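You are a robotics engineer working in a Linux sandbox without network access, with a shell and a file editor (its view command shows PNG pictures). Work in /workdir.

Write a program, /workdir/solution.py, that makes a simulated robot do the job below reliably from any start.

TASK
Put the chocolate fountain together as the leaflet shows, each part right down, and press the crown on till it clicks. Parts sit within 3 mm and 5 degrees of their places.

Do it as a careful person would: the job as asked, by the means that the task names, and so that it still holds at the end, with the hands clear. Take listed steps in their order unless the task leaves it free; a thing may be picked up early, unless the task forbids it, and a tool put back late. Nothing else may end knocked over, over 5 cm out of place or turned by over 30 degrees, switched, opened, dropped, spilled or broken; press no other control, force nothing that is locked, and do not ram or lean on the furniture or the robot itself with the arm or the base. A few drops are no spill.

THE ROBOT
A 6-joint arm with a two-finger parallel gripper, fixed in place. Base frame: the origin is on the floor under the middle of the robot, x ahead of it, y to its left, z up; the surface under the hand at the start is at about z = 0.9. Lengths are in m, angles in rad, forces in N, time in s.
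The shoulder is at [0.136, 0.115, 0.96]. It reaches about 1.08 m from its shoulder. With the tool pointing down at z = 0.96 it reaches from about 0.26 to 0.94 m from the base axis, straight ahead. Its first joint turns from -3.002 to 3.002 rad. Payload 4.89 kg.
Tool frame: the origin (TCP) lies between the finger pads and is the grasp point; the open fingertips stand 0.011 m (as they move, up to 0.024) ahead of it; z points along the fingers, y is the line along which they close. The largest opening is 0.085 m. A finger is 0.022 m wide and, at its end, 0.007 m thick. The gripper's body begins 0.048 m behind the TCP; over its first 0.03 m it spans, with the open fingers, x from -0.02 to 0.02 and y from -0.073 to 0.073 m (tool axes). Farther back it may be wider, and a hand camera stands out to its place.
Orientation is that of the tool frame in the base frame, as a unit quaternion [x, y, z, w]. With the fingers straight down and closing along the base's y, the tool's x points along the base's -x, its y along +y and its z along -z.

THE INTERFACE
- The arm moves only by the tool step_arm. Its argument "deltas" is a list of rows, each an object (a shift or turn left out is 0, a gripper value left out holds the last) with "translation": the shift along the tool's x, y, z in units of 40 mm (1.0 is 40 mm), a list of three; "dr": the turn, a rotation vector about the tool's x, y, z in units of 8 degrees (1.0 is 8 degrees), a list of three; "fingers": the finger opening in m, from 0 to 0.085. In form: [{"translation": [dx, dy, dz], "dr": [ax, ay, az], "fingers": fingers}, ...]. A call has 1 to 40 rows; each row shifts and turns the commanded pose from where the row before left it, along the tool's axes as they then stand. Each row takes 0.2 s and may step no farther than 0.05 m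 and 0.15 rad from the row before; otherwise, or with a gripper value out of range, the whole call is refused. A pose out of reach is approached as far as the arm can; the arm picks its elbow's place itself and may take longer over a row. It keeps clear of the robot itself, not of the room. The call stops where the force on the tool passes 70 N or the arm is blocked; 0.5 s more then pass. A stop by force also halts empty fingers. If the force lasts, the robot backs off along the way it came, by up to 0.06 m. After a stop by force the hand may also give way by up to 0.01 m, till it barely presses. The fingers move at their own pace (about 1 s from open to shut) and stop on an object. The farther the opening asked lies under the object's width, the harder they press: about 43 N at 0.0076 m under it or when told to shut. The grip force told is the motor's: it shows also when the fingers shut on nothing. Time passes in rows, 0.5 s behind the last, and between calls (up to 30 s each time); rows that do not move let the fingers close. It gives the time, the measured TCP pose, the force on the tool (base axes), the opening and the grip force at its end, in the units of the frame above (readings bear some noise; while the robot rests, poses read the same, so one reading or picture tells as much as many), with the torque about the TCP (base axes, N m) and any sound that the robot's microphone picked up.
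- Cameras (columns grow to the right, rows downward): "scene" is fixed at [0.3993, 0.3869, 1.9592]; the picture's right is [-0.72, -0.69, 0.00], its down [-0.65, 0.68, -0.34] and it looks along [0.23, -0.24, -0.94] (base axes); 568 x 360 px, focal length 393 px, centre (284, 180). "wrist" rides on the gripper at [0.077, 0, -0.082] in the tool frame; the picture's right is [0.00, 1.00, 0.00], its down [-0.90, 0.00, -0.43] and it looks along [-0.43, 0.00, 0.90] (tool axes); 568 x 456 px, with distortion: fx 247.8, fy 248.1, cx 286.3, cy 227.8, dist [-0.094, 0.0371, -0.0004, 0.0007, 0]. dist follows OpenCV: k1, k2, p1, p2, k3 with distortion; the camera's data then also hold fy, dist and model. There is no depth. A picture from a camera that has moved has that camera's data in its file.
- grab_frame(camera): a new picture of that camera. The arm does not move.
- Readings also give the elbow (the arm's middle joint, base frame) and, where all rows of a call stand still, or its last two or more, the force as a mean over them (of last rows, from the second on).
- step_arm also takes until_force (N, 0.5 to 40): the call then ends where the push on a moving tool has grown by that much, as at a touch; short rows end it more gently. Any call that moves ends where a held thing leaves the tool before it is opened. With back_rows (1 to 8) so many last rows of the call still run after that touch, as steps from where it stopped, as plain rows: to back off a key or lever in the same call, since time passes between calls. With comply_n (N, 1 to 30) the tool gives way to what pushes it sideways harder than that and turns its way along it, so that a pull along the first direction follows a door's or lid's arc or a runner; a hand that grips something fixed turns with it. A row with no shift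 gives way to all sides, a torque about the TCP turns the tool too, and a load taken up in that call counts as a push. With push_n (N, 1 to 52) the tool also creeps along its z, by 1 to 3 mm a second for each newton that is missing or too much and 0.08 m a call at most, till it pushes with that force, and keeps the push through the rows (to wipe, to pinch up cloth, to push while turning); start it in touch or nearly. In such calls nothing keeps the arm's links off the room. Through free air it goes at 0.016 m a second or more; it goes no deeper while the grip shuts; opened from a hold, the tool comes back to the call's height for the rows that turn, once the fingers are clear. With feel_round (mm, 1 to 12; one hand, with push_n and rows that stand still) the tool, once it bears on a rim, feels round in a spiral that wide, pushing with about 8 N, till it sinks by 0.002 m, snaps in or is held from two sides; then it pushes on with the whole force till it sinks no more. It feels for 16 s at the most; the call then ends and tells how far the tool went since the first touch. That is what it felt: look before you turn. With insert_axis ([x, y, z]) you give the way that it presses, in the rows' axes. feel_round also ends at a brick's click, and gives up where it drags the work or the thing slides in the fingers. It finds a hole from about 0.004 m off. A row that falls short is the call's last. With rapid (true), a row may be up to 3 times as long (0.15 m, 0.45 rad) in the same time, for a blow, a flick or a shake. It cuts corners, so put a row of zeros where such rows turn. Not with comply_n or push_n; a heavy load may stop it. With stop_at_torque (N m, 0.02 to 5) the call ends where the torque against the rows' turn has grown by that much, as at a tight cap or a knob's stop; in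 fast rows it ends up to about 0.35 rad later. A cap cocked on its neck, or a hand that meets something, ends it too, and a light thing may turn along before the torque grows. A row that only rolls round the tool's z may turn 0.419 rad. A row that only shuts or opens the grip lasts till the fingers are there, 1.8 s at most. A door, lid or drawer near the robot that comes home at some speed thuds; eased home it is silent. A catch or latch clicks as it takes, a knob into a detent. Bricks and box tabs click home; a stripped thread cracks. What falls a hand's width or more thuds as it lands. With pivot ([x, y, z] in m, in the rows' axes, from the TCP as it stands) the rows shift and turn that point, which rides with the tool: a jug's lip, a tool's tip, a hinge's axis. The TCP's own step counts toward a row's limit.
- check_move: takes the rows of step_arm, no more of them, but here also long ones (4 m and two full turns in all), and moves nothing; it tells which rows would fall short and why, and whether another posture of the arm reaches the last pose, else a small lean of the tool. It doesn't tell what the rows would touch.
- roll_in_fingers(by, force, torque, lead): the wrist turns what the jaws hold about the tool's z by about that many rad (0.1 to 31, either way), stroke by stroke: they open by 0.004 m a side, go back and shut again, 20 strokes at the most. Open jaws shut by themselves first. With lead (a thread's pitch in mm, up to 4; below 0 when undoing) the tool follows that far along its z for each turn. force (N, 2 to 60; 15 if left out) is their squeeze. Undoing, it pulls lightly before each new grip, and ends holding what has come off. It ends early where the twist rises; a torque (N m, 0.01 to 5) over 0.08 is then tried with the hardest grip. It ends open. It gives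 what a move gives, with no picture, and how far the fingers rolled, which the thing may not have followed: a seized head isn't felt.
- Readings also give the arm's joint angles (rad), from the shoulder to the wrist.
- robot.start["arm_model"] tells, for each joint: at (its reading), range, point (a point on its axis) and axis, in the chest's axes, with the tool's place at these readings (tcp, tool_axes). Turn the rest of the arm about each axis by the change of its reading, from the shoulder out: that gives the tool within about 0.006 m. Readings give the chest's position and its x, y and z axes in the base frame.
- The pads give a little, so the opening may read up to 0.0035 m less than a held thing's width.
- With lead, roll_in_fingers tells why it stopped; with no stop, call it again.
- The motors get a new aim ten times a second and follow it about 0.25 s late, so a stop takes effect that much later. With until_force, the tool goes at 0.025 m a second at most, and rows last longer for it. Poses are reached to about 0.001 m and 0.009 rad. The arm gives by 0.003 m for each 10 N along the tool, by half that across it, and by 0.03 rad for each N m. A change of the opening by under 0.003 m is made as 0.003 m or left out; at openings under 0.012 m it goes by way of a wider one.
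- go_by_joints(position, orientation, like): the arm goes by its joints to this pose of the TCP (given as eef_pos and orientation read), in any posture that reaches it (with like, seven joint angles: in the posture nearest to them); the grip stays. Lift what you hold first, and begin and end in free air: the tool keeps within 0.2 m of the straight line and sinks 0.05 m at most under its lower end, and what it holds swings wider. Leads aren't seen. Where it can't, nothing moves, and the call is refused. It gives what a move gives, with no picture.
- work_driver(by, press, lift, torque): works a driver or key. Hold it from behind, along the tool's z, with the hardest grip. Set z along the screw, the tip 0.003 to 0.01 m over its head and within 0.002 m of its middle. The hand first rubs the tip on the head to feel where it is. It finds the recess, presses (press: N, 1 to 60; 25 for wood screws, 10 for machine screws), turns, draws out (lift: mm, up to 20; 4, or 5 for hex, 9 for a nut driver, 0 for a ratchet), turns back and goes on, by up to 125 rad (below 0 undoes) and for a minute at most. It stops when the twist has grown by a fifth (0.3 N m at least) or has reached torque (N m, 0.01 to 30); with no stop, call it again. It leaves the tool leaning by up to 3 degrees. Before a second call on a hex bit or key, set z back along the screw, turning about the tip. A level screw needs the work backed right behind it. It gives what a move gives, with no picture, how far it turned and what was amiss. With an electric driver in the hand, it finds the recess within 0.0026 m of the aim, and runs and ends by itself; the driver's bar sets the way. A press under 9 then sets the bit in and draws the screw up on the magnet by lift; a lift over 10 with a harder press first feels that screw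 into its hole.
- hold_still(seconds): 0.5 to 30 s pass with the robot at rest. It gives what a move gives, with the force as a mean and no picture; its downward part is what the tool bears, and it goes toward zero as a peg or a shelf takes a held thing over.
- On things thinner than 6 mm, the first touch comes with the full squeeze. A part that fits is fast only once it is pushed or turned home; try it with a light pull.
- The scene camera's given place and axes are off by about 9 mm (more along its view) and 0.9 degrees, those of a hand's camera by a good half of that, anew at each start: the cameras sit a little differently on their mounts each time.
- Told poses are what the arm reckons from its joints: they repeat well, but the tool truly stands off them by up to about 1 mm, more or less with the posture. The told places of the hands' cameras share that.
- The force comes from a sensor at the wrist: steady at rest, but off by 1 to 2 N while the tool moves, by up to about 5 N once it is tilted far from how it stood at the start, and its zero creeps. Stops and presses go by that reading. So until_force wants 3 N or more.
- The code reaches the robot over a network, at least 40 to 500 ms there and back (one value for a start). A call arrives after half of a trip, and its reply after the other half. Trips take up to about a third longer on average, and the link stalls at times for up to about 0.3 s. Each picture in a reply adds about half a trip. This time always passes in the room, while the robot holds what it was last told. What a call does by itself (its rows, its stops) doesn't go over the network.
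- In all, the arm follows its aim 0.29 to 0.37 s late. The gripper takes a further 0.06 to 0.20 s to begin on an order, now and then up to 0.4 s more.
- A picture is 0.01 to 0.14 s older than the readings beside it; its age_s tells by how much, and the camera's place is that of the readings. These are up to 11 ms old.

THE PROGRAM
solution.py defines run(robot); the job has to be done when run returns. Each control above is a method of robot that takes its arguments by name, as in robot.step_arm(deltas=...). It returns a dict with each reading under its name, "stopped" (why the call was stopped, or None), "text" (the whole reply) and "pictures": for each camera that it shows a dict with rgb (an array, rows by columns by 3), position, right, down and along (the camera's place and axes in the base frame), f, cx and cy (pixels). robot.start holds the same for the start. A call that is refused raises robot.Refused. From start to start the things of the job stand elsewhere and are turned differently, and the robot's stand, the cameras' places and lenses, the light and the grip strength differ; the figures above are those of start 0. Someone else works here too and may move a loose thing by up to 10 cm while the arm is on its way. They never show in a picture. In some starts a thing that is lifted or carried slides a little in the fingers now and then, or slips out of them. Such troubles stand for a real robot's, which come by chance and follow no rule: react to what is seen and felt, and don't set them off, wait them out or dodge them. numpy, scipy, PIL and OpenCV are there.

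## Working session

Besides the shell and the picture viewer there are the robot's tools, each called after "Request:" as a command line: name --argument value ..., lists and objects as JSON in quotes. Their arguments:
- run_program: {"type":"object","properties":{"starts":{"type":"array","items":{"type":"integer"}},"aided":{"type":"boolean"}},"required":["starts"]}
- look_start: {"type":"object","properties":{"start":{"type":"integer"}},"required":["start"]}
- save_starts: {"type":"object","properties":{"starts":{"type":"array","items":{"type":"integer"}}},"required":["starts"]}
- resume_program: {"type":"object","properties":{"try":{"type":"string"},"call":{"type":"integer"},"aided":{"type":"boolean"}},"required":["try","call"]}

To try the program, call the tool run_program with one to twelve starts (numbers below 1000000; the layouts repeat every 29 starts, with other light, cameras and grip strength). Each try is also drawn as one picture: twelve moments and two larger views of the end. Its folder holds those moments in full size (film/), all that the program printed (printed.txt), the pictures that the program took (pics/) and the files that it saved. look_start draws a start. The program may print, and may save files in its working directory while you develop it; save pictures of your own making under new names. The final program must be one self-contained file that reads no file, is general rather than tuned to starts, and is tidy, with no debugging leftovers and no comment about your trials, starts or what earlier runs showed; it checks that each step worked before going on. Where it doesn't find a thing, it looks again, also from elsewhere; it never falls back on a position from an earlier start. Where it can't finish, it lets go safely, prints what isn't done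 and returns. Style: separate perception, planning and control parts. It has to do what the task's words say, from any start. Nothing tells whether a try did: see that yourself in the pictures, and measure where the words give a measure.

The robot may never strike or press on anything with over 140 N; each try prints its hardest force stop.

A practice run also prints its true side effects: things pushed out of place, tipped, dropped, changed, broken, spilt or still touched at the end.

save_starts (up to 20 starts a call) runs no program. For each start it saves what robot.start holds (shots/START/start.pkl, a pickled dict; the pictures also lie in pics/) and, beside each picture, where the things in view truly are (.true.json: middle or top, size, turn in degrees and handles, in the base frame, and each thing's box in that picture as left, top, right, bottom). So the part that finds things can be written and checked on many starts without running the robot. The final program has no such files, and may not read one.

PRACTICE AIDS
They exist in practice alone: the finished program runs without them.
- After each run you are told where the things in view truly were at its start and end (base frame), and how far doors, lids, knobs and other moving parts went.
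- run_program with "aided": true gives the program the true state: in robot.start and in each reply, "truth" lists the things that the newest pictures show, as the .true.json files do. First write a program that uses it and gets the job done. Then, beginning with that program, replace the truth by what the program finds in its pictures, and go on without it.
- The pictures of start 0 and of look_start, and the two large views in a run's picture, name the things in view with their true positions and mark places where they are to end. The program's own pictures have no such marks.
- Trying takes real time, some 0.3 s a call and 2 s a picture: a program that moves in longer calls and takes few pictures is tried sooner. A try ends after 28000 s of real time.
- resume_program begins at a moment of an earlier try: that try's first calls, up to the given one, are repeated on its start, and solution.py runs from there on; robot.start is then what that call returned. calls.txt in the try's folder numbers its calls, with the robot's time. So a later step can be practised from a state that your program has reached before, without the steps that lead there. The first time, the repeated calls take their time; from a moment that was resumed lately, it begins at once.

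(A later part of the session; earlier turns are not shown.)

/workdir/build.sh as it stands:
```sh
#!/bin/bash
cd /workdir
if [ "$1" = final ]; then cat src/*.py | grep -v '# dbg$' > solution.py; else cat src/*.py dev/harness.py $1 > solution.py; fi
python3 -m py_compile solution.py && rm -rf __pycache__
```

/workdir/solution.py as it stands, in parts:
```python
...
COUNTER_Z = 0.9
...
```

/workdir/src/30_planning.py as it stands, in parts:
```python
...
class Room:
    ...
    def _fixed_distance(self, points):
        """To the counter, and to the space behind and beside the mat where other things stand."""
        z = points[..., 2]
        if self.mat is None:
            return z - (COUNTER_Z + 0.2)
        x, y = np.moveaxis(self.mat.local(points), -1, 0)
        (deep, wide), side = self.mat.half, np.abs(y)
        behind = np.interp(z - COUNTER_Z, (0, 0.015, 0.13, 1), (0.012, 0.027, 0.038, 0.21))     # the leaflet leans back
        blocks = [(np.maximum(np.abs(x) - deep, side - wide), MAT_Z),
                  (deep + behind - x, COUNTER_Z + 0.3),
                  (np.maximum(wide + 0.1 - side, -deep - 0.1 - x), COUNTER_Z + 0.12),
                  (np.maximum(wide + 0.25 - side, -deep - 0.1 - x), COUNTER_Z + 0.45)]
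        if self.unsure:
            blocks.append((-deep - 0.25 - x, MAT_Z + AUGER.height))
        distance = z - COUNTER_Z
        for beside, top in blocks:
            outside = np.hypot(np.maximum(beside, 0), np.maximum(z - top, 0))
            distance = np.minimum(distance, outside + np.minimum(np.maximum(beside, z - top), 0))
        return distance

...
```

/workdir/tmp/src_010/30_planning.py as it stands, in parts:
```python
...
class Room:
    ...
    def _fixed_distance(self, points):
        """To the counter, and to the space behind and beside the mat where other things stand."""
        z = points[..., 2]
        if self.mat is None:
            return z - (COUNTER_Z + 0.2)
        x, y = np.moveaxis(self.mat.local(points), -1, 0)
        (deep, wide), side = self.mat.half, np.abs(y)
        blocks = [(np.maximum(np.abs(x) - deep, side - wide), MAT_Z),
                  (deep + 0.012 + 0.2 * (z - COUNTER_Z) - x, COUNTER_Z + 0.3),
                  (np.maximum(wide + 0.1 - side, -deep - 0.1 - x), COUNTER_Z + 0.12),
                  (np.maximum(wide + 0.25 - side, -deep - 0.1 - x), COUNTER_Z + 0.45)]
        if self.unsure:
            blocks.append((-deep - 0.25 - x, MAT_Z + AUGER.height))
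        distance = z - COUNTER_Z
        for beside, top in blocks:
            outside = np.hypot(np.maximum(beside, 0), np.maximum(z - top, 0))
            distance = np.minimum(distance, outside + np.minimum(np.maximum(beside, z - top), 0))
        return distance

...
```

```bash
cd /workdir && python3 - <<'E'
p='src/30_planning.py'
s=open(p).read()
a=s.index("        behind = np.interp(z - COUNTER_Z")
b=s.index("\n",a)+1
s=s[:a]+s[b:]
s=s.replace("(deep + behind - x, COUNTER_Z + 0.3),","(deep + 0.012 + 0.2 * (z - COUNTER_Z) - x, COUNTER_Z + 0.3),")
open(p,'w').write(s)
E
grep -n "deep + 0.012" src/30_planning.py tmp/solution_040.py; ./build.sh final; awk 'length>120' solution.py; grep -n -i "dbg\|truth\|debug\|open(\|pickle" solution.py; wc -l solution.py; python3 -m pyflakes solution.py 2>&1 | head; rm -rf tmp/src_048; cp -r src tmp/src_048; cp solution.py tmp/solution_048.py; cat src/20_perception.py
```

```text
src/30_planning.py:132:                  (deep + 0.012 + 0.2 * (z - COUNTER_Z) - x, COUNTER_Z + 0.3),
tmp/solution_040.py:927:                  (deep + 0.012 + 0.2 * (z - COUNTER_Z) - x, COUNTER_Z + 0.3),
2152 solution.py
python3.13: No module named pyflakes


# ======================================================================== perception

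class Mount:
    """How the wrist camera truly sits: a shift and a turn in its own axes."""

    def __init__(self):
        self.error = np.zeros(6)
        self.spread = np.array([6 * MM] * 3 + [0.7 * DEG] * 3)


class View:
    """A picture with its camera, and the hand as it stood."""

    def __init__(self, picture, mount, tool=None, opening=None):
        self.mount, self.tool = mount, tool
        self.told = Pose(np.array(picture["position"], float), Rotation.from_matrix(
            np.array([picture[k] for k in ("right", "down", "along")]).T).as_matrix())
        self.focal = np.array([picture["f"], picture.get("fy", picture["f"])])
        self.centre = np.array([picture["cx"], picture["cy"]])
        self.lens = picture.get("dist", np.zeros(5))
        self.image = cv2.GaussianBlur(np.float32(picture["rgb"]), (0, 0), 0.6)
        self.opening = opening
        self.update()
        gx, gy = (cv2.Sobel(self.image, cv2.CV_32F, *d, scale=1 / 8) for d in ((1, 0), (0, 1)))
        xx, yy, xy = ((a * b).mean(2) for a, b in ((gx, gx), (gy, gy), (gx, gy)))
        self.grain = np.sqrt(np.percentile(xx + yy, 25))
        self.sharp = np.dstack([xx - yy, 2 * xy]) / (xx + yy + 4 + 9 * self.grain ** 2)[..., None]
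        self.broad = cv2.GaussianBlur(self.sharp, (0, 0), 1.2)
        self.busy = ndimage.maximum_filter(np.sqrt(xx + yy), 15) > 8 + 2 * self.grain
        self.grey = ndimage.maximum_filter(self.image.min(2) > 0.75 * self.image.max(2), 7)
        self.white = cv2.GaussianBlur(self.image.min(2), (0, 0), 1.0)

    def update(self):
        """Apply the mount's error, and blank out the gripper."""
        error = self.mount.error
        self.eye = self.told.p + self.told.R @ error[:3]
        self.axes = self.told.R @ turn(error[3:])
        blocked = np.zeros(self.image.shape[:2], np.uint8)
        if self.tool is not None:
            for prism in hand_prisms(self.opening):
                corners = np.clip(self.project(self.tool.p + prism @ self.tool.R.T), -4000, 4000)
                cv2.fillConvexPoly(blocked, cv2.convexHull(np.int32(np.rint(corners))), 1)
        blocked[[0, -1]] = blocked[:, [0, -1]] = 1
        self.free = cv2.dilate(blocked, np.ones((7, 7), np.uint8)) == 0

    def project(self, points):
        local = (points - self.eye) @ self.axes
        depth = np.maximum(local[..., 2], 5 * MM)
        x, y = local[..., 0] / depth, local[..., 1] / depth
        k1, k2, p1, p2 = self.lens[:4]
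        r2 = np.minimum(x * x + y * y, 3)
        gain = 1 + k1 * r2 + k2 * r2 * r2
        return np.stack([x * gain + 2 * p1 * x * y + p2 * (r2 + 2 * x * x),
                         y * gain + p1 * (r2 + 2 * y * y) + 2 * p2 * x * y], -1) * self.focal + self.centre

    def pixels(self, uv):
        """Row and column indices, kept inside the picture."""
        rows, cols = self.free.shape
        return (np.clip(np.rint(uv[..., 1]), 0, rows - 1).astype(int),
                np.clip(np.rint(uv[..., 0]), 0, cols - 1).astype(int))

    @staticmethod
    def sample(image, uv):
        uv = np.float32(uv)
        return cv2.remap(image, uv[..., 0], uv[..., 1], cv2.INTER_CUBIC, borderMode=cv2.BORDER_REPLICATE)


@dataclass
class Outline:
    """A body's edge points in a view."""
    points: np.ndarray      # base frame
    uv: np.ndarray          # in the picture
    normal: np.ndarray      # across the edge, in the picture
    gain: np.ndarray        # pixels along the normal for a shift of the point


def outline(view, body, others=(), spacing=3.0, cropped=True):
    """The edge points of a body that a view shows, about `spacing` pixels apart."""
    body = body.in_room(view.tool)
    axes = shortest_turn(UP, body.axis)
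    step = spacing * norm(view.eye - body.middle) / view.focal[0]
    points, tangents = body.shape.edges((view.eye - body.foot) @ axes, step)
    points, tangents = body.foot + points @ axes.T, tangents @ axes.T
    uv = view.project(points)
    slope = np.stack([view.project(points + 1e-5 * e) - uv for e in np.eye(3)], -1) / 1e-5
    along = np.einsum("nij,nj->ni", slope, tangents)
    normal = unit(along)[:, ::-1] * [1, -1]
    keep = norm(along) * step > 0.25 * spacing
    if cropped:
        keep &= view.free[view.pixels(uv)]
    for other in others:
        other = other.in_room(view.tool)
        if other.shape is not body.shape and keep.any() and _may_hide(other, body, view.eye):
            axes = shortest_turn(UP, other.axis)
            keep &= ~other.shape.hides((points - other.foot) @ axes, (view.eye - other.foot) @ axes)
    return Outline(points[keep], uv[keep], normal[keep], np.einsum("ni,nij->nj", normal, slope)[keep])


def _may_hide(other, body, eye):
    sizes = [np.arcsin(min(1.0, np.hypot(b.shape.radius, b.shape.height / 2) / norm(b.middle - eye)))
             for b in (other, body)]
    return angle_between(other.middle - eye, body.middle - eye) < sum(sizes)


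def find_edges(view, edge, reach):
    """How far along its normal each point's edge lies, and how much that counts."""
    steps = np.arange(-reach - 4, reach + 4.01, 0.5)
    line = edge.uv[:, None] + steps[:, None] * edge.normal[:, None]
    tangent = edge.normal[:, None, ::-1] * [1, -1]
    profile = sum(view.sample(view.image, line + k * tangent) for k in (-1, 0, 1)) / 3
    slope = profile[:, 2:] - profile[:, :-2]
    strength = norm(slope) / np.sqrt(3)
    crisp = strength - norm(ndimage.uniform_filter1d(slope, 13, axis=1)) / np.sqrt(3)
    strength, crisp = strength[:, 6:-6], crisp[:, 7:-7]
    steps = steps[6:-6]
    left, here, right = strength[:, :-2], strength[:, 1:-1], strength[:, 2:]
    merit = np.where((here >= right) & (here > left),
                     np.sqrt(np.maximum(crisp, 0)) * np.exp(-(steps[2:-2] / reach) ** 2), 0)
    index = np.arange(len(merit)), merit.argmax(1)
    left, here, right = left[index], here[index], right[index]
    offset = steps[2:-2][index[1]] + 0.25 * (left - right) / np.minimum(left - 2 * here + right, -1e-6)
    weight = np.clip((crisp[index] - 1 - 2 * view.grain) / 12, 0, 1) * (merit[index] > 0)
    return np.where(weight > 0, offset, 0), weight


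def _robust(weight, offset, reach):
    """Weights for a least-squares fit that count far edges less."""
    return weight / (1 + (4 * offset / reach) ** 2) / (0.5 * reach) ** 2


def _doubled(normal):
    """A direction with its angle doubled, so that its sign does not count."""
    return np.stack([normal[:, 0] ** 2 - normal[:, 1] ** 2, 2 * normal[:, 0] * normal[:, 1]], 1)


def _tally(edge, directions, free):
    """How well the picture's edge directions at an outline's points agree with it: (sums, counts).

    One straight edge is not enough: the points that run the rarer way have to agree as well.
    """
    normals = _doubled(edge.normal)
    agreement, counts = (directions * normals).sum(-1) * free, free.sum(-1)
    rare = normals @ normals.sum(0) < 0
    ceiling = 0.25 + (agreement[..., rare].sum(-1) + 1) / (free[..., rare].sum(-1) + 2)
    return np.minimum(agreement.sum(-1), ceiling * counts), counts


def _lies_high(feet, axis):
    """Whether augers neither stand nor lie on the mat or the counter."""
    return abs(axis[2]) < np.cos(25 * DEG) and feet[:, 2].mean() + axis[2] * AUGER.height / 2 > MAT_Z + 25 * MM


def _streak(view, feet, axis):
    """How much the shafts of augers look like one: (sums, counts).

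    An auger is whiter than the mat; in the bright basin, only the ripple of its flights shows.
    """
    high = _lies_high(feet, axis)
    heights = np.arange(28, 135, 4) * MM if high else np.linspace(0.05, 0.95, 20) * AUGER.height
    line = feet[:, None] + heights[:, None] * axis
    aside = unit(np.cross(line - view.eye, axis)) * AUGER.radius * (0.5 if high else 1.5)
    left, middle, right = (view.pixels(view.project(line + k * aside)) for k in (-1, 0, 1))
    free = view.free[middle]
    if high:
        wave = np.exp(2j * np.pi * heights[1:] / AUGER_PITCH)
        ripple = sum(np.abs(np.tanh(np.diff(view.white[side]) / 10) * free[:, 1:] @ wave) for side in (left, right))
        return np.minimum(1.5 * ripple - 0.4 * free.sum(1), free.sum(1)), free.sum(1)
    step = view.white[middle] - np.maximum(view.white[left], view.white[right])
    return (np.clip(step / 25, -1, 1) * free).sum(1), free.sum(1)


def joint_support(bodies, views, others=()):
    """How well the pictures bear out some bodies: about 0 for not at all, up to 1."""
    total, count = 0.0, 0
    for view, body in product(views, bodies):
        edge = outline(view, body, [*bodies, *others])
        if len(edge.uv):
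            sums, counts = _tally(edge, view.sample(view.sharp, edge.uv[None])[0], np.ones(len(edge.uv)))
            total, count = total + sums, count + counts
        if body.shape is AUGER and len(bodies) == 1:
            placed = body.in_room(view.tool)
            sums, counts = _streak(view, placed.foot[None], placed.axis)
            total, count = total + sums[0], count + counts[0]
    return total / (count + 12)


def support(body, views, others=()):
    return joint_support([body], views, others)


@dataclass
class Guess:
    """A body with how far its point at height `pivot`, and its axis, may be off."""
    body: Body
    shift: object = 5 * MM
    tilt: object = 5 * DEG
    pivot: float = 0.0


def fit(guesses, views, others=(), reaches=(4, 3, 2, 2, 1.5), calibrate=False):
    """Move the bodies, and the camera's mount if asked, till their edges lie on the pictures'."""
    bodies = [guess.body for guess in guesses]
    mount, size = views[0].mount, 5 * len(bodies) + 6
    for reach in reaches:
        normal_matrix, pull = np.zeros((size, size)), np.zeros(size)

        def add(columns, jacobian, wanted, weight):
            normal_matrix[np.ix_(columns, columns)] += jacobian.T @ (jacobian * weight[:, None])
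            pull[columns] += jacobian.T @ (weight * wanted)

        mount_columns = np.arange(size - 6, size)
        add(mount_columns, np.eye(6), -mount.error * calibrate,
            1 / (mount.spread * (1 if calibrate else 1e-5)) ** 2)
        sideways = [shortest_turn(UP, body.axis)[:, :2] for body in bodies]
        for i, (guess, body) in enumerate(zip(guesses, bodies)):
            own = 5 * i + np.arange(5)
            add(own[:3], np.eye(3), guess.body.at(guess.pivot) - body.at(guess.pivot),
                np.ones(3) / np.square(guess.shift))
            add(own[3:], sideways[i], guess.body.axis - body.axis, np.ones(3) / np.square(guess.tilt))
            for view in views:
                edge = outline(view, body, [*bodies, *others])
                if not len(edge.uv):
                    continue
                offset, weight = find_edges(view, edge, reach)
                frame = view.tool.R if body.held else np.eye(3)
                moment = np.cross(edge.points - body.in_room(view.tool).at(guess.pivot), edge.gain)
                jacobian = np.hstack([
                    edge.gain @ frame, moment @ frame @ np.cross(body.axis, sideways[i].T).T,
                    -edge.gain @ view.told.R, -np.cross(edge.points - view.eye, edge.gain) @ view.axes])
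                add(np.r_[own, mount_columns], jacobian, offset, _robust(weight, offset, reach))
        step = np.linalg.solve(normal_matrix, pull)
        for i, (guess, body) in enumerate(zip(guesses, bodies)):
            axis = unit(body.axis + sideways[i] @ step[5 * i + 3:5 * i + 5])
            foot = body.at(guess.pivot) + step[5 * i:5 * i + 3] - guess.pivot * axis
            bodies[i] = replace(body, foot=foot, axis=axis)
        if calibrate:
            mount.error = mount.error + step[-6:]
            for view in views:
                view.update()
    return bodies


def calibrate(base, views):
    """Find the camera's mount from views of the base from many sides; gives the base."""
    mount, best = views[0].mount, (-1.0, None, None)
    for offset in sorted(product((0, -7 * MM, 7 * MM), repeat=3), key=np.count_nonzero):
        mount.error = np.r_[offset, 0, 0, 0]
        for view in views:
            view.update()
        start = Guess(base.shifted(views[0].told.R @ offset), 10 * MM, pivot=BASE.height / 2)
        found, = fit([start], views, reaches=(10, 8, 6, 6, 4, 4, 3, 2, 2, 1.5), calibrate=True)
        best = max(best, (support(found, views), found, mount.error), key=lambda item: item[0])
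        if best[0] > 0.8:
            break
    mount.error = best[2]
    for view in views:
        view.update()
    return best[1]


# ------------------------------------------------------------------------ finding things

SURE, PLAUSIBLE = 0.55, 0.42    # support
WELL_INSIDE = 12 * MM           # of the mat's edge, so that a part does not rock on it


@dataclass(frozen=True)
class Mat:
    """The draining mat; its x points away from the robot, across its short side."""
    centre: np.ndarray
    azimuth: float
    half = np.array([0.16, 0.39])

    @property
    def axes(self):
        return turn(self.azimuth * UP)[:2, :2]

    def local(self, points):
        return (points[..., :2] - self.centre) @ self.axes

    def point(self, x, y, z=MAT_Z):
        return np.append(self.centre + self.axes @ [x, y], z)

    def inset(self, points):
        """How far inside the edge points lie."""
        return (self.half - np.abs(self.local(points))).min(-1)


def resting(body, mat, shift=4 * MM):
    """The guess for a loose body: it stands flat if it is on end and well on the mat."""
    half, axis = body.shape.height / 2, UP * np.sign(body.axis[2])
    level = 2 * DEG if body.shape is BASE else 12 * DEG     # the base may have a foot off the mat
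    if (angle_between(body.axis, axis) < level and mat.inset(body.middle) > WELL_INSIDE
            and abs(body.middle[2] - half - MAT_Z) < 5 * MM):
        flat = Body(body.shape, np.append(body.middle[:2], MAT_Z + half) - half * axis, axis)
        return Guess(flat, np.array([shift, shift, 0.2 * MM]), (1 if body.shape is AUGER else 0.1) * DEG)
    return Guess(body, shift, 5 * DEG, body.shape.height / 2)


def lying_flat(body, mat):
    """Guesses at and round a body's place that it lies on its side, on the mat or the counter."""
    if not body.lies or abs(body.laid_on(MAT_Z).tilt - body.tilt) > 6 * DEG:
        return []
    along = unit(across(body.axis, UP))
    floors = {MAT_Z if mat.inset(end) > 0 else COUNTER_Z for end in (body.foot, body.top)}
    return [Guess(body.laid_on(floor).shifted((a * along + b * np.cross(along, UP)) * MM),
                  np.array([4, 4, 0.05]) * MM, np.array([5, 5, 0.1]) * DEG, body.shape.height / 2)
            for floor, a, b in product(floors, (-3, 0, 3), (-3, 0, 3))]


def _plan_grid(z, pitch):
    """Points all over the counter within the arm's reach."""
    x, y = np.meshgrid(np.arange(0.25, 1.15, pitch), np.arange(-0.9, 1.0, pitch), indexing="ij")
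    return np.dstack([x, y, np.full_like(x, z)])


def _mean_over(views, points, value):
    """For each point, the mean of value(view, pixels) over the views that show it."""
    total, seen = np.zeros(points.shape[:-1]), np.zeros(points.shape[:-1])
    for view in views:
        index = view.pixels(view.project(points))
        free = view.free[index] & ((points - view.eye) @ view.axes[:, 2] > 0)
        total += free * value(view, index)
        seen += free
    return total / np.maximum(seen, 1)


def _blueness(view, index):
    red, green, blue = np.moveaxis(view.image[index] + 1, -1, 0)
    return np.clip(np.log(blue / red), 0, 0.3) / 0.3 * (green > 1.04 * red) * (blue > 0.95 * green) * (blue > 45)


def _redness(view, index):
    red, green, blue = np.moveaxis(view.image[index] + 1, -1, 0)
    return (red > 1.9 * green) & (blue > 0.62 * green) & (red > 60)


def find_mat(views, pitch=4 * MM):
    """Where a rectangle of the mat's size covers the most blue, or None."""
    grid = _plan_grid(MAT_Z, pitch)
    blue = np.float32(_mean_over(views, grid, _blueness))
    offsets = np.moveaxis(np.mgrid[-110:111, -110:111], 0, -1) * pitch
    best = (0.25, None)
    for azimuth in np.arange(-15, 15.1, 0.5) * DEG:
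        inside = np.float32(np.clip(Mat(np.zeros(2), azimuth).inset(offsets) / pitch + 0.5, 0, 1))
        cover = cv2.filter2D(blue, -1, inside / inside.sum(), borderType=cv2.BORDER_CONSTANT)
        if cover.max() > best[0]:
            best = (cover.max(), Mat(grid[cover > cover.max() - 5e-4][:, :2].mean(0), azimuth))
    return best[1]


def red_spots(views, mat):
    """Places round the largest red patch near the mat, where the base may stand."""
    grid = _plan_grid(MAT_Z + 0.06, 4 * MM)
    near = (mat.inset(grid) > -0.2) & (mat.local(grid)[..., 0] < mat.half[0])
    red = ndimage.gaussian_filter(_mean_over(views, grid, _redness) * near, 9)
    peak = grid[np.unravel_index(np.argmax(red), red.shape)]
    return grid[(norm(grid - peak) < 0.07) & (red.max() > 0.25)][:, :2]


def busy_spots(views, mat, known, margin):
    """Places on and round the mat with edges near them that no known body explains."""
    spots = _plan_grid(MAT_Z + 0.015, 4 * MM).reshape(-1, 3)
    (x, y), (deep, wide) = mat.local(spots).T, mat.half
    spots = spots[(x > -deep - margin - 0.1) & (x < deep + 0.02) & (np.abs(y) < wide + margin)]
    for body in known:
        if body.tilt < 45 * DEG:
            spots = spots[norm(spots[:, :2] - body.middle[:2]) > min(body.shape.radius, BASE.radius)]
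        else:
            spots = spots[body.distance(spots) > 8 * MM]
    return spots[_mean_over(views, spots, lambda view, index: view.busy[index]) > 0.45][:, :2]


def _shifted_evidence(view, edge, shifts):
    """How well an outline lies on the picture's edges at each of many shifts: (sums, counts)."""
    index = view.pixels(view.project(edge.points + shifts[:, None]))
    return _tally(edge, view.broad[index], view.free[index])


def _evidence(view, shape, axis, feet):
    """A quick, coarse support for a shape at many places close together: (sums, counts)."""
    if shape is AUGER and not _lies_high(feet, axis):
        return _streak(view, feet, axis)
    sample = Body(shape, feet.mean(0), axis)
    edge = outline(view, sample, spacing=4 + shape.radius / 0.015, cropped=False)
    return np.add(_shifted_evidence(view, edge, feet - sample.foot), _streak(view, feet, axis) if shape is AUGER else 0)


def _scan(shape, axis, spots, views, mat, keep):
    """The best few places for a shape that rests with its axis one way: (score, body)."""
    floor = np.interp(mat.inset(spots), [-0.01, 0.01], [COUNTER_Z, MAT_Z])
    feet = np.c_[spots, floor + shape.depth_under_middle(angle_between(axis, UP))] - axis * shape.height / 2
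    _, tiles = np.unique(np.floor(spots / 0.07) @ [1, 1000], return_inverse=True)
    total, count = np.zeros(len(spots)), np.zeros(len(spots))
    for tile, view in product(range(tiles.max() + 1), views):
        members = np.flatnonzero(tiles == tile)
        if view.free[view.pixels(view.project(feet[members] + axis * shape.height / 2))].any():
            sums, counts = _evidence(view, shape, axis, feet[members])
            total[members] += sums
            count[members] += counts
    score, best = total / (count + 15), []
    for _ in range(keep):
        i = np.argmax(score)
        best.append((score[i], Body(shape, feet[i], axis)))
        score[norm(spots - spots[i]) < 0.015] = -1
    return best


def detect(shape, tilts, spots, views, mat, known):
    """Search the spots for a shape that rests at one of the tilts; gives (support, body)."""
    best = (0.0, None)
    for tilt in tilts:
        ways = max(1, int(np.sin(tilt) * np.pi * max(shape.height, 2 * shape.radius) / (6 * MM)))
        places = spots
        if ways > 1:
            middles = np.c_[spots, np.full(len(spots), MAT_Z + 0.015)]
            places = spots[_mean_over(views, middles, lambda view, index: view.grey[index]) > 0.45]
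        if not len(places):
            continue
        axes = [np.sin(tilt) * heading(2 * np.pi * k / ways) + np.cos(tilt) * UP for k in range(ways)]
        hits = [hit for axis in axes for hit in _scan(shape, axis, places, views, mat, 4 if ways == 1 else 3)]
        for _, body in sorted(hits, key=lambda hit: -hit[0])[:10]:
            body, = fit([Guess(body, 6 * MM, 8 * DEG, shape.height / 2)], views, known, (4, 3, 3, 2, 2, 1.5))
            if abs(body.middle[2] - shape.depth_under_middle(body.tilt) - MAT_Z + 4 * MM) < 12 * MM:
                best = max(best, (support(body, views, known), body), key=lambda hit: hit[0])
        if best[0] > SURE:
            break
    return best


def find_parts(shapes, views, mat, known, margin):
    """What is found of some shapes, first of those that stand: a list of (support, body)."""
    found = {}
    for standing, shape in product((True, False), shapes):
        if shape not in found:
            others = [*known, *(body for _, body in found.values())]
            score, body = detect(shape, shape.rests[:1] if standing else shape.rests,
                                 busy_spots(views, mat, others, margin), views, mat, others)
            print('     detect', shape.name, standing, round(score, 2))  # dbg
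            if score > (SURE if standing else PLAUSIBLE):
                found[shape] = score, body
    return list(found.values())


def _best_places(shape, axis, feet, views, frame):
    """The best two of some places, given in a frame, for a shape with its axis one way: (score, body)."""
    sums, counts = np.sum([_evidence(view, shape, frame.R @ axis, frame.p + feet @ frame.R.T)
                           for view in views], axis=0)
    score = sums / (counts + 15)
    return [(score[i], Body(shape, feet[i], axis)) for i in np.argsort(-score)[:2]]


def _likeliest(shape, axes, points, pivot, views, frame):
    """The ten best bodies with one of the axes and their pivot at one of the points of a frame."""
    hits = [hit for axis in axes for hit in _best_places(shape, axis, points - pivot * axis, views, frame)]
    return [body for _, body in sorted(hits, key=lambda hit: -hit[0])[:10]]


def find_in_hand(held, pivot, view, others):
    """Where a part is between the pads: (support, body).

    It may have slid or turned; the greater the turn, the more support it takes to believe it.
    """
    side = np.cross([0, 1, 0], held.axis)
    slides = np.array([a * held.axis + b * side for a, b in product(np.arange(-32, 9, 2), np.arange(-9, 10))]) * MM
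    points = held.at(pivot) + slides[slides @ held.axis > pivot - held.shape.height - 8 * MM]
    axes = [turn([0, tilt, 0]) @ held.axis for tilt in np.arange(-20 * DEG, 20 * DEG, 1.2 * MM / max(pivot, 30 * MM))]
    hits = []
    for body in [held, *_likeliest(held.shape, axes, points, pivot, [view], view.tool)]:
        leeway = np.array([1.5, 0.5, 1.5])
        found, = fit([Guess(replace(body, held=True), leeway * MM, leeway * DEG, pivot)],
                     [view], others, (3, 2, 2, 1.5, 1.5))
        hits.append((support(found, [view], others), found))
    best = max(hits, key=lambda hit: hit[0] - 0.8 * angle_between(hit[1].axis, held.axis))
    return hits[0] if hits[0][0] > 0.88 * best[0] else best


def find_askew(near, rise, views, others):
    """Where a part is that may hang or lean, up to `rise` over a body: (support, body)."""
    pivot = near.shape.height / 2
    points = near.middle + np.array(list(product((-3, 0, 3), (-3, 0, 3), np.arange(0, rise / MM, 2.5)))) * MM
    axes = [shortest_turn(UP, near.axis) @ turn(tilt * heading(azimuth)) @ UP for tilt in np.arange(0, 31, 6) * DEG
            for azimuth in np.linspace(0, 2 * np.pi, 1 + int(tilt / DEG), False)]
    starts = _likeliest(near.shape, axes, points, pivot, views, ROOM_FRAME)
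    bodies = [fit([Guess(body, 4 * MM, 5 * DEG, pivot)], views, others)[0] for body in [near, *starts]]
    return max(((support(body, views, others), body) for body in bodies), key=lambda hit: hit[0])


def _skyline(stack):
    """How high the stack is at each millimetre from its axis."""
    heights = np.full(400, MAT_Z)
    for body in stack:
        radius, height = body.shape.profile(0.4 * MM).T
        np.maximum.at(heights, np.int32(radius / MM), body.foot[2] + height)
    return heights


def _perches(shape, stack, step):
    """Where a shape can rest on or against the stack: rows of (tilt, its middle as x, y, z).

    The axis leans toward x, and x and y are from the stack's axis.
    """
    points = np.array([r * heading(t) + (h - shape.height / 2) * UP for r, h in shape.profile(8 * MM)
                       for t in np.linspace(0, 2 * np.pi, 4 + int(r / (1.5 * MM)), False)])
    reach = BASIN.radius + max(shape.radius, shape.height / 2) / 2
    spots = np.array([spot for spot in product(np.arange(-reach, reach, 4 * MM), repeat=2) if norm(spot) < reach])
    tilts, skyline = np.linspace(0, np.pi, 1 + int(np.pi / step)), _skyline(stack)
    heights = np.array([(skyline[np.int32(norm(spots[:, None] + turned[:, :2]) / MM)] - turned[:, 2]).max(1)
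                        for turned in (points @ turn([0, -tilt, 0]) for tilt in tilts)])
    tilt, spot = np.nonzero(heights <= ndimage.minimum_filter1d(heights, 3, axis=0, mode="mirror") + 0.2 * MM)
    return np.c_[tilts[tilt], spots[spot], heights[tilt, spot]]


def find_fallen(shape, stack, views, others):
    """Where a part is that has fallen onto the stack or leans against it: (support, body)."""
    step = 7 * MM / max(shape.radius, shape.height / 2, 40 * MM)
    perches, hits = _perches(shape, stack, step), []
    for tilt in np.unique(perches[:, 0]):
        for azimuth in np.linspace(0, 2 * np.pi, 1 + int(2 * np.pi * np.sin(tilt) / step), False):
            axis = np.sin(tilt) * heading(azimuth) + np.cos(tilt) * UP
            middles = perches[perches[:, 0] == tilt, 1:] @ turn(-azimuth * UP) + stack[0].foot * [1, 1, 0]
            hits += _best_places(shape, axis, middles - axis * shape.height / 2, views, ROOM_FRAME)
    starts = [body for _, body in sorted(hits, key=lambda hit: -hit[0])[:40]]
    bodies = [fit([Guess(body, 6 * MM, 8 * DEG, shape.height / 2)], views, others, (4, 3, 3, 2, 2, 1.5))[0]
              for body in starts]
    return max(((support(body, views, others), body) for body in bodies), key=lambda hit: hit[0])


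def find_near(near, views, mat, others):
    """Where exactly a loose part is that rests about like a body: (support, body).

    Pictures tell the height of a lying part poorly, so it is taken to lie flat if they allow.
    """
    def best(guesses):
        bodies = [fit([guess], views, others, (6, 4, 3, 2, 2, 1.5))[0] for guess in guesses]
        return max(((support(body, views, others), body) for body in bodies),
                   key=lambda hit: hit[0], default=(0.0, None))

    score, body = best([resting(near, mat)])
    flat = best(lying_flat(near, mat))
    if flat[0] > max(PLAUSIBLE, score - 0.12):
        return flat
    if score < SURE + 0.08 and len(views) > 1:
        askew = find_askew(near, 15 * MM, views, others)
        if askew[0] > max(SURE, score + 0.1):
            return askew
    return score, body


def find_stack(stack, views, others, span, pitch):
    """The stack, which may have been shifted sideways by up to `span`: (support, bodies)."""
    def settled(shift):
        for reach in (3, 2, 1.5, 1.5):
            bodies = [body.shifted(shift) for body in stack]
            normal_matrix, pull = np.eye(2) / (3 * MM) ** 2, np.zeros(2)
            for view, body in product(views, bodies):
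                edge = outline(view, body, [*bodies, *others])
                if len(edge.uv):
                    offset, weight = find_edges(view, edge, reach)
                    weight = _robust(weight, offset, reach)
                    normal_matrix += edge.gain[:, :2].T @ (edge.gain[:, :2] * weight[:, None])
                    pull += edge.gain[:, :2].T @ (weight * offset)
            shift = shift + np.append(np.linalg.solve(normal_matrix, pull), 0)
        bodies = [body.shifted(shift) for body in stack]
        return joint_support(bodies, views, others) - 0.1 * norm(shift) / span, bodies

    shifts = np.array([(x, y, 0) for x, y in product(np.arange(-span, span + pitch / 2, pitch), repeat=2)])
    score = np.zeros(len(shifts))
    for view, body in product(views, stack):
        edge = outline(view, body, [*stack, *others])
        score += np.concatenate([_shifted_evidence(view, edge, some)[0] for some in np.array_split(shifts, 16)])
    peaks = [np.zeros(3)]
    for _ in range(3):
        peaks.append(shifts[np.argmax(score)])
        score[norm(shifts - peaks[-1]) < 2.5 * pitch] = -np.inf
    return max(map(settled, peaks), key=lambda hit: hit[0])


def is_gone(body, views, others):
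    """Whether views that should show most of a body show nothing of it."""
    views = [view for view in views if len(outline(view, body, others).uv)
             > max(30, 0.7 * len(outline(view, body, cropped=False).uv))]
    if not views:
        return False
    body, = fit([Guess(body, 2 * MM, 2 * DEG, body.shape.height / 2)], views, others)
    print('     seen', body.shape.name, round(support(body, views, others), 2))  # dbg
    return support(body, views, others) < 0.3
```

Request:
run_program --starts '[290,291,292,293,294,295,296,297,298,299,300,301]'

```text
start 290: the program ran to its end; ended at 565 s after 286 calls; force stops 0; side effects: none; picture: runs/048_start290/film.png
truly, at the start (base frame, m): fountain base middle [0.659, 0.139, 0.958], turned -18.0 degrees; fountain basin middle [0.81, 0.513, 0.925], turned 8.0 degrees; auger middle [0.829, 0.001, 0.984], turned -90.0 degrees; lower tower middle [0.761, 0.005, 0.953], turned 84.0 degrees; upper tower middle [0.846, 0.269, 0.957], turned 32.0 degrees; large tier middle [0.829, -0.134, 0.925], turned -90.0 degrees; medium tier middle [0.653, -0.168, 0.924], turned 95.0 degrees; small tier middle [0.626, -0.022, 0.922], turned 158.0 degrees; fountain crown middle [0.593, 0.515, 0.917], turned -55.0 degrees
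truly, at the end (base frame, m): fountain base middle [0.659, 0.139, 0.958], turned -18.0 degrees; fountain basin middle [0.658, 0.138, 0.995], turned -14.0 degrees; upper tower middle [0.659, 0.138, 1.106], turned 31.0 degrees; large tier middle [0.658, 0.138, 1.031], turned -75.0 degrees; medium tier middle [0.659, 0.138, 1.076], turned 79.0 degrees; small tier middle [0.659, 0.138, 1.117], turned 157.0 degrees; fountain crown middle [0.659, 0.138, 1.156], turned -105.0 degrees
truly, parts that move: salad spinner lid turns from 0 (shut) to 100 (open) degrees: -0 at the start, -0 to -0 on the way, -0 at the end; spinner basket turns from 0 (shut) to 360 (open) degrees: 0 at the start, 0 to 0 on the way, 0 at the end; salad spinner crank turns from 0 (shut) to 360 (open) degrees: 0 at the start, 0 to 0 on the way, 0 at the end
Trouble: stopped in row 11: the held thing left the tool; the commanded pose is now the measured one.
The fountain is put together and its crown has clicked.

start 291: the program ran to its end; ended at 1572 s after 725 calls; force stops 0; side effects: none; picture: runs/048_start291/film.png
truly, at the start (base frame, m): fountain base middle [0.699, 0.154, 0.958], turned -78.0 degrees; fountain basin middle [0.734, 0.476, 0.925], turned -178.0 degrees; auger middle [0.785, 0.02, 0.984], turned -90.0 degrees; lower tower middle [0.585, 0.0, 0.953], turned 148.0 degrees; upper tower middle [0.836, 0.256, 0.957], turned -156.0 degrees; large tier middle [0.785, -0.115, 0.925], turned -90.0 degrees; medium tier middle [0.632, -0.13, 0.924], turned -132.0 degrees; small tier middle [0.546, 0.257, 0.921], turned -79.0 degrees; fountain crown middle [0.549, 0.537, 0.917], turned -79.0 degrees
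truly, at the end (base frame, m): fountain base middle [0.699, 0.154, 0.958], turned -78.0 degrees; fountain basin middle [0.699, 0.153, 0.995], turned 167.0 degrees; upper tower middle [0.699, 0.153, 1.106], turned -148.0 degrees; large tier middle [0.7, 0.154, 1.031], turned -75.0 degrees; medium tier middle [0.7, 0.153, 1.076], turned -161.0 degrees; small tier middle [0.699, 0.153, 1.117], turned -125.0 degrees; fountain crown middle [0.75, 0.246, 0.93], turned -170.0 degrees
truly, parts that move: salad spinner lid turns from 0 (shut) to 100 (open) degrees: -0 at the start, -0 to -0 on the way, -0 at the end; spinner basket turns from 0 (shut) to 360 (open) degrees: 0 at the start, 0 to 0 on the way, 0 at the end; salad spinner crank turns from 0 (shut) to 360 (open) degrees: 0 at the start, 0 to 0 on the way, 0 at the end; citrus press ram slides from 0 (shut) to 45 (open) mm: 0 at the start, 0 to 0 on the way, 0 at the end
Trouble: stopped in row 1: the held thing left the tool; the commanded pose is now the measured one.
Trouble: stopped in row 15: the held thing left the tool; the commanded pose is now the measured one.
Trouble: the crown is not to be found.
Trouble: the crown is not to be found.
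Trouble: the crown is not to be found.
Giving up: the crown is not to be found.
Not done: set on the crown, press the crown on.

start 292: the program ran to its end; ended at 570 s after 265 calls; force stops 0; side effects: none; picture: runs/048_start292/film.png
truly, at the start (base frame, m): fountain base middle [0.66, 0.183, 0.956], turned -3.0 degrees; fountain basin middle [0.856, 0.44, 0.925], turned -90.0 degrees; auger middle [0.88, 0.02, 0.984], turned -90.0 degrees; lower tower middle [0.826, 0.082, 0.953], turned 12.0 degrees; upper tower middle [0.701, 0.41, 0.957], turned -90.0 degrees; large tier middle [0.876, -0.157, 0.925], turned 28.0 degrees; medium tier middle [0.682, -0.122, 0.924], turned 27.0 degrees; small tier middle [0.89, 0.278, 0.922], turned 101.0 degrees; fountain crown middle [0.675, 0.527, 0.919], turned 61.0 degrees
truly, at the end (base frame, m): fountain base middle [0.713, 0.182, 0.958], turned -3.0 degrees; fountain basin middle [0.713, 0.182, 0.995], turned -91.0 degrees; auger middle [0.713, 0.182, 1.066], turned -76.0 degrees; upper tower middle [0.714, 0.182, 1.106], turned -105.0 degrees; large tier middle [0.714, 0.182, 1.031], turned 58.0 degrees; medium tier middle [0.714, 0.182, 1.076], turned 43.0 degrees; small tier middle [0.714, 0.182, 1.117], turned 104.0 degrees; fountain crown middle [0.714, 0.182, 1.156], turned 31.0 degrees
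truly, parts that move: salad spinner lid turns from 0 (shut) to 100 (open) degrees: -0 at the start, -0 to -0 on the way, -0 at the end; spinner basket turns from 0 (shut) to 360 (open) degrees: 0 at the start, 0 to 0 on the way, 0 at the end; salad spinner crank turns from 0 (shut) to 360 (open) degrees: 0 at the start, 0 to 0 on the way, 0 at the end
The fountain is put together and its crown has clicked.

start 293: the program ran to its end; ended at 545 s after 252 calls; force stops 0; side effects: none; picture: runs/048_start293/film.png
truly, at the start (base frame, m): fountain base middle [0.724, 0.236, 0.958], turned 82.0 degrees; fountain basin middle [0.78, 0.583, 0.925], turned 5.0 degrees; auger middle [0.785, 0.12, 0.984], turned -90.0 degrees; lower tower middle [0.711, 0.097, 0.953], turned 7.0 degrees; upper tower middle [0.581, 0.526, 0.957], turned 95.0 degrees; large tier middle [0.769, -0.069, 0.925], turned -89.0 degrees; medium tier middle [0.592, -0.022, 0.924], turned 74.0 degrees; small tier middle [0.615, 0.41, 0.922], turned -90.0 degrees; fountain crown middle [0.596, 0.608, 0.919], turned -119.0 degrees
truly, at the end (base frame, m): fountain base middle [0.724, 0.236, 0.958], turned 82.0 degrees; fountain basin middle [0.724, 0.236, 0.995], turned -10.0 degrees; upper tower middle [0.726, 0.235, 1.106], turned 66.0 degrees; large tier middle [0.726, 0.236, 1.031], turned -59.0 degrees; medium tier middle [0.726, 0.236, 1.076], turned 30.0 degrees; small tier middle [0.726, 0.235, 1.117], turned -105.0 degrees; fountain crown middle [0.726, 0.235, 1.156], turned -148.0 degrees
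truly, parts that move: salad spinner lid turns from 0 (shut) to 100 (open) degrees: -0 at the start, -0 to -0 on the way, -0 at the end; salad spinner crank turns from 0 (shut) to 360 (open) degrees: 0 at the start, 0 to 0 on the way, 0 at the end; spinner basket turns from 0 (shut) to 360 (open) degrees: 0 at the start, 0 to 0 on the way, 0 at the end
The fountain is put together and its crown has clicked.

start 294: the program ran to its end; ended at 482 s after 262 calls; force stops 0; side effects: none; picture: runs/048_start294/film.png
truly, at the start (base frame, m): fountain base middle [0.713, 0.249, 0.958], turned -90.0 degrees; fountain basin middle [0.731, 0.628, 0.925], turned -64.0 degrees; auger middle [0.829, 0.1, 0.984], turned -90.0 degrees; lower tower middle [0.648, 0.129, 0.953], turned 31.0 degrees; upper tower middle [0.629, 0.469, 0.957], turned 170.0 degrees; large tier middle [0.838, -0.064, 0.925], turned 90.0 degrees; medium tier middle [0.68, -0.067, 0.924], turned 136.0 degrees; small tier middle [0.657, 0.389, 0.922], turned -90.0 degrees; fountain crown middle [0.847, 0.381, 0.919], turned 178.0 degrees; blue draining board middle [0.758, 0.25, 0.912], turned -90.0 degrees; pasta dough piece middle [0.72, -0.31, 0.908], turned 100.0 degrees
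truly, at the end (base frame, m): fountain base middle [0.713, 0.248, 0.958], turned -90.0 degrees; fountain basin middle [0.713, 0.248, 0.995], turned -88.0 degrees; auger middle [0.713, 0.248, 1.066], turned -73.0 degrees; upper tower middle [0.713, 0.248, 1.106], turned 139.0 degrees; large tier middle [0.713, 0.247, 1.031], turned 120.0 degrees; medium tier middle [0.713, 0.247, 1.076], turned 106.0 degrees; small tier middle [0.713, 0.247, 1.117], turned -104.0 degrees; fountain crown middle [0.713, 0.248, 1.156], turned -151.0 degrees; blue draining board middle [0.758, 0.247, 0.912], turned -90.0 degrees
truly, parts that move: salad spinner lid turns from 0 (shut) to 100 (open) degrees: -0 at the start, -0 to -0 on the way, -0 at the end; spinner basket turns from 0 (shut) to 360 (open) degrees: 0 at the start, 0 to 0 on the way, 0 at the end; salad spinner crank turns from 0 (shut) to 360 (open) degrees: 0 at the start, 0 to 0 on the way, 0 at the end
The fountain is put together and its crown has clicked.

start 295: the program ran to its end; ended at 533 s after 279 calls; force stops 0; side effects: none; picture: runs/048_start295/film.png
truly, at the start (base frame, m): fountain base middle [0.609, 0.281, 0.955], turned 176.0 degrees; fountain basin middle [0.81, 0.54, 0.925], turned -90.0 degrees; auger middle [0.835, 0.12, 0.984], turned -90.0 degrees; lower tower middle [0.898, 0.225, 0.953], turned 87.0 degrees; upper tower middle [0.813, 0.307, 0.957], turned 67.0 degrees; large tier middle [0.827, 0.006, 0.925], turned 83.0 degrees; medium tier middle [0.593, -0.039, 0.923], turned 12.0 degrees; small tier middle [0.624, 0.114, 0.922], turned 100.0 degrees; fountain crown middle [0.663, 0.643, 0.919], turned 106.0 degrees
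truly, at the end (base frame, m): fountain base middle [0.664, 0.281, 0.958], turned 176.0 degrees; fountain basin middle [0.664, 0.281, 0.995], turned -91.0 degrees; upper tower middle [0.664, 0.281, 1.106], turned 66.0 degrees; large tier middle [0.665, 0.281, 1.031], turned 109.0 degrees; medium tier middle [0.664, 0.281, 1.076], turned -4.0 degrees; small tier middle [0.664, 0.281, 1.117], turned 86.0 degrees; fountain crown middle [0.664, 0.281, 1.156], turned 91.0 degrees
truly, parts that move: salad spinner lid turns from 0 (shut) to 100 (open) degrees: -0 at the start, -0 to -0 on the way, -0 at the end; salad spinner crank turns from 0 (shut) to 360 (open) degrees: 0 at the start, 0 to 0 on the way, 0 at the end; spinner basket turns from 0 (shut) to 360 (open) degrees: 0 at the start, 0 to 0 on the way, 0 at the end
The fountain is put together and its crown has clicked.

start 296: the program ran to its end; ended at 601 s after 312 calls; force stops 0; side effects: none; picture: runs/048_start296/film.png
truly, at the start (base frame, m): fountain base middle [0.847, 0.218, 0.958], turned -15.0 degrees; fountain basin middle [0.851, 0.476, 0.925], turned 14.0 degrees; auger middle [0.885, 0.02, 0.984], turned -90.0 degrees; lower tower middle [0.794, 0.001, 0.953], turned 12.0 degrees; upper tower middle [0.672, 0.42, 0.957], turned -144.0 degrees; large tier middle [0.885, -0.115, 0.925], turned -90.0 degrees; medium tier middle [0.735, -0.138, 0.924], turned 171.0 degrees; small tier middle [0.674, 0.308, 0.922], turned -115.0 degrees; fountain crown middle [0.68, 0.532, 0.919], turned 165.0 degrees
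truly, at the end (base frame, m): fountain base middle [0.847, 0.218, 0.958], turned -15.0 degrees; fountain basin middle [0.847, 0.218, 0.995], turned -1.0 degrees; lower tower middle [0.848, 0.218, 1.026], turned 3.0 degrees; upper tower middle [0.848, 0.218, 1.106], turned 170.0 degrees; large tier middle [0.848, 0.218, 1.031], turned -76.0 degrees; medium tier middle [0.848, 0.218, 1.076], turned -179.0 degrees; small tier middle [0.848, 0.217, 1.117], turned -145.0 degrees; fountain crown middle [0.848, 0.218, 1.156], turned 103.0 degrees
truly, parts that move: salad spinner lid turns from 0 (shut) to 100 (open) degrees: -0 at the start, -0 to -0 on the way, -0 at the end; spinner basket turns from 0 (shut) to 360 (open) degrees: 0 at the start, 0 to 0 on the way, 0 at the end; salad spinner crank turns from 0 (shut) to 360 (open) degrees: 0 at the start, 0 to 0 on the way, 0 at the end
Trouble: stopped in row 5: the held thing left the tool; the commanded pose is now the measured one.
Trouble: stopped in row 5: the held thing left the tool; the commanded pose is now the measured one.
The fountain is put together and its crown has clicked.

start 297: the program ran to its end; ended at 510 s after 254 calls; force stops 0; side effects: none; picture: runs/048_start297/film.png
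truly, at the start (base frame, m): fountain base middle [0.677, 0.33, 0.958], turned -110.0 degrees; fountain basin middle [0.802, 0.629, 0.925], turned -91.0 degrees; auger middle [0.821, 0.209, 0.984], turned -91.0 degrees; lower tower middle [0.752, 0.489, 0.953], turned -168.0 degrees; upper tower middle [0.647, 0.601, 0.957], turned -91.0 degrees; large tier middle [0.819, 0.074, 0.925], turned -91.0 degrees; medium tier middle [0.651, 0.135, 0.924], turned -86.0 degrees; small tier middle [0.655, 0.501, 0.922], turned -91.0 degrees; fountain crown middle [0.611, 0.698, 0.919], turned -156.0 degrees
truly, at the end (base frame, m): fountain base middle [0.677, 0.33, 0.958], turned -110.0 degrees; fountain basin middle [0.677, 0.33, 0.995], turned -107.0 degrees; upper tower middle [0.677, 0.331, 1.106], turned -106.0 degrees; large tier middle [0.677, 0.33, 1.031], turned -61.0 degrees; medium tier middle [0.677, 0.331, 1.076], turned -87.0 degrees; small tier middle [0.677, 0.331, 1.117], turned -106.0 degrees; fountain crown middle [0.677, 0.331, 1.156], turned 174.0 degrees
truly, parts that move: salad spinner lid turns from 0 (shut) to 100 (open) degrees: -0 at the start, -0 to -0 on the way, -0 at the end; spinner basket turns from 0 (shut) to 360 (open) degrees: 0 at the start, 0 to 0 on the way, 0 at the end; salad spinner crank turns from 0 (shut) to 360 (open) degrees: 0 at the start, 0 to 0 on the way, 0 at the end
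The fountain is put together and its crown has clicked.

start 298: the program ran to its end; ended at 576 s after 261 calls; force stops 0; side effects: none; picture: runs/048_start298/film.png
truly, at the start (base frame, m): fountain base middle [0.758, 0.276, 0.958], turned -99.0 degrees; fountain basin middle [0.744, 0.605, 0.925], turned -173.0 degrees; auger middle [0.785, 0.07, 0.984], turned -90.0 degrees; lower tower middle [0.49, 0.084, 0.925], turned -98.0 degrees; upper tower middle [0.83, 0.436, 0.957], turned -3.0 degrees; large tier middle [0.785, -0.065, 0.925], turned -90.0 degrees; medium tier middle [0.611, -0.049, 0.924], turned 47.0 degrees; small tier middle [0.572, 0.335, 0.922], turned -121.0 degrees; fountain crown middle [0.606, 0.618, 0.917], turned 9.0 degrees; blue draining board middle [0.715, 0.22, 0.912], turned -90.0 degrees
truly, at the end (base frame, m): fountain base middle [0.758, 0.276, 0.958], turned -99.0 degrees; fountain basin middle [0.758, 0.276, 0.995], turned 156.0 degrees; upper tower middle [0.758, 0.276, 1.106], turned -18.0 degrees; large tier middle [0.758, 0.276, 1.031], turned -75.0 degrees; medium tier middle [0.759, 0.276, 1.076], turned -13.0 degrees; small tier middle [0.758, 0.275, 1.117], turned -151.0 degrees; fountain crown middle [0.758, 0.276, 1.156], turned -17.0 degrees; blue draining board middle [0.715, 0.22, 0.912], turned -90.0 degrees
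truly, parts that move: salad spinner lid turns from 0 (shut) to 100 (open) degrees: -0 at the start, -0 to -0 on the way, -0 at the end; spinner basket turns from 0 (shut) to 360 (open) degrees: 0 at the start, 0 to 0 on the way, 0 at the end; salad spinner crank turns from 0 (shut) to 360 (open) degrees: 0 at the start, 0 to 0 on the way, 0 at the end
The fountain is put together and its crown has clicked.

start 299: the program ran to its end; ended at 558 s after 259 calls; force stops 0; side effects: none; picture: runs/048_start299/film.png
truly, at the start (base frame, m): fountain base middle [0.669, 0.086, 0.958], turned -101.0 degrees; fountain basin middle [0.81, 0.39, 0.925], turned -90.0 degrees; auger middle [0.835, -0.03, 0.984], turned -90.0 degrees; lower tower middle [0.894, 0.143, 0.953], turned -140.0 degrees; upper tower middle [0.513, 0.361, 0.92], turned 84.0 degrees; large tier middle [0.828, -0.119, 0.925], turned -180.0 degrees; medium tier middle [0.674, -0.123, 0.924], turned 83.0 degrees; small tier middle [0.665, 0.26, 0.922], turned -90.0 degrees; fountain crown middle [0.607, 0.462, 0.919], turned 90.0 degrees
truly, at the end (base frame, m): fountain base middle [0.669, 0.086, 0.958], turned -101.0 degrees; fountain basin middle [0.669, 0.085, 0.995], turned -105.0 degrees; upper tower middle [0.671, 0.086, 1.106], turned -72.0 degrees; large tier middle [0.671, 0.086, 1.031], turned -165.0 degrees; medium tier middle [0.67, 0.085, 1.076], turned 98.0 degrees; small tier middle [0.671, 0.086, 1.117], turned -103.0 degrees; fountain crown middle [0.671, 0.086, 1.156], turned 66.0 degrees
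truly, parts that move: salad spinner lid turns from 0 (shut) to 100 (open) degrees: -0 at the start, -0 to -0 on the way, -0 at the end; spinner basket turns from 0 (shut) to 360 (open) degrees: 0 at the start, 0 to 0 on the way, 0 at the end; salad spinner crank turns from 0 (shut) to 360 (open) degrees: 0 at the start, 0 to 0 on the way, 0 at the end
The fountain is put together and its crown has clicked.

start 300: the program ran to its end; ended at 899 s after 384 calls; force stops 0; side effects: none; picture: runs/048_start300/film.png
truly, at the start (base frame, m): fountain base middle [0.73, 0.16, 0.958], turned 167.0 degrees; fountain basin middle [0.86, 0.44, 0.925], turned -90.0 degrees; auger middle [0.885, 0.02, 0.984], turned -90.0 degrees; lower tower middle [0.889, 0.267, 0.953], turned 109.0 degrees; upper tower middle [0.727, 0.393, 0.957], turned 16.0 degrees; large tier middle [0.83, -0.101, 0.925], turned -33.0 degrees; medium tier middle [0.648, -0.101, 0.923], turned -2.0 degrees; small tier middle [0.715, 0.31, 0.922], turned -90.0 degrees; fountain crown middle [0.728, 0.515, 0.919], turned 175.0 degrees; blue draining board middle [0.815, 0.17, 0.912], turned -90.0 degrees
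truly, at the end (base frame, m): fountain base middle [0.73, 0.16, 0.958], turned 167.0 degrees; fountain basin middle [0.73, 0.16, 0.995], turned -92.0 degrees; auger middle [0.73, 0.16, 1.066], turned -89.0 degrees; upper tower middle [0.731, 0.16, 1.106], turned 1.0 degrees; large tier middle [0.731, 0.16, 1.031], turned -15.0 degrees; medium tier middle [0.731, 0.16, 1.076], turned -10.0 degrees; small tier middle [0.731, 0.161, 1.117], turned -105.0 degrees; fountain crown middle [0.731, 0.16, 1.156], turned 50.0 degrees; blue draining board middle [0.815, 0.17, 0.912], turned -90.0 degrees
truly, parts that move: salad spinner lid turns from 0 (shut) to 100 (open) degrees: -0 at the start, -0 to -0 on the way, -0 at the end; spinner basket turns from 0 (shut) to 360 (open) degrees: 0 at the start, 0 to 0 on the way, 0 at the end; salad spinner crank turns from 0 (shut) to 360 (open) degrees: 0 at the start, 0 to 0 on the way, 0 at the end
Trouble: stopped in row 9: the held thing left the tool; the commanded pose is now the measured one.
Trouble: stopped in row 34: the held thing left the tool; the commanded pose is now the measured one.
Trouble: stopped in row 5: the held thing left the tool; the commanded pose is now the measured one.
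The fountain is put together and its crown has clicked.

start 301: the program ran to its end; ended at 504 s after 254 calls; force stops 0; side effects: none; picture: runs/048_start301/film.png
truly, at the start (base frame, m): fountain base middle [0.834, 0.234, 0.958], turned -73.0 degrees; fountain basin middle [0.86, 0.54, 0.925], turned -90.0 degrees; auger middle [0.885, 0.12, 0.984], turned -90.0 degrees; lower tower middle [0.687, 0.127, 0.953], turned -180.0 degrees; upper tower middle [0.705, 0.51, 0.957], turned -90.0 degrees; large tier middle [0.799, -0.102, 0.925], turned -4.0 degrees; medium tier middle [0.649, 0.004, 0.923], turned 165.0 degrees; small tier middle [0.695, 0.412, 0.922], turned 26.0 degrees; fountain crown middle [0.68, 0.615, 0.919], turned -54.0 degrees; pasta dough piece middle [0.77, -0.31, 0.908], turned 100.0 degrees
truly, at the end (base frame, m): fountain base middle [0.834, 0.234, 0.958], turned -73.0 degrees; fountain basin middle [0.834, 0.235, 0.995], turned -105.0 degrees; lower tower middle [0.834, 0.234, 1.026], turned 165.0 degrees; upper tower middle [0.835, 0.234, 1.106], turned -120.0 degrees; large tier middle [0.835, 0.234, 1.031], turned 25.0 degrees; medium tier middle [0.835, 0.234, 1.076], turned 132.0 degrees; small tier middle [0.835, 0.234, 1.117], turned -3.0 degrees; fountain crown middle [0.835, 0.234, 1.156], turned -89.0 degrees; pasta dough piece middle [0.77, -0.31, 0.908], turned 100.0 degrees
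truly, parts that move: salad spinner lid turns from 0 (shut) to 100 (open) degrees: -0 at the start, -0 to -0 on the way, -0 at the end; salad spinner crank turns from 0 (shut) to 360 (open) degrees: 0 at the start, 0 to 0 on the way, 0 at the end; spinner basket turns from 0 (shut) to 360 (open) degrees: 0 at the start, 0 to 0 on the way, 0 at the end
The fountain is put together and its crown has clicked.
```

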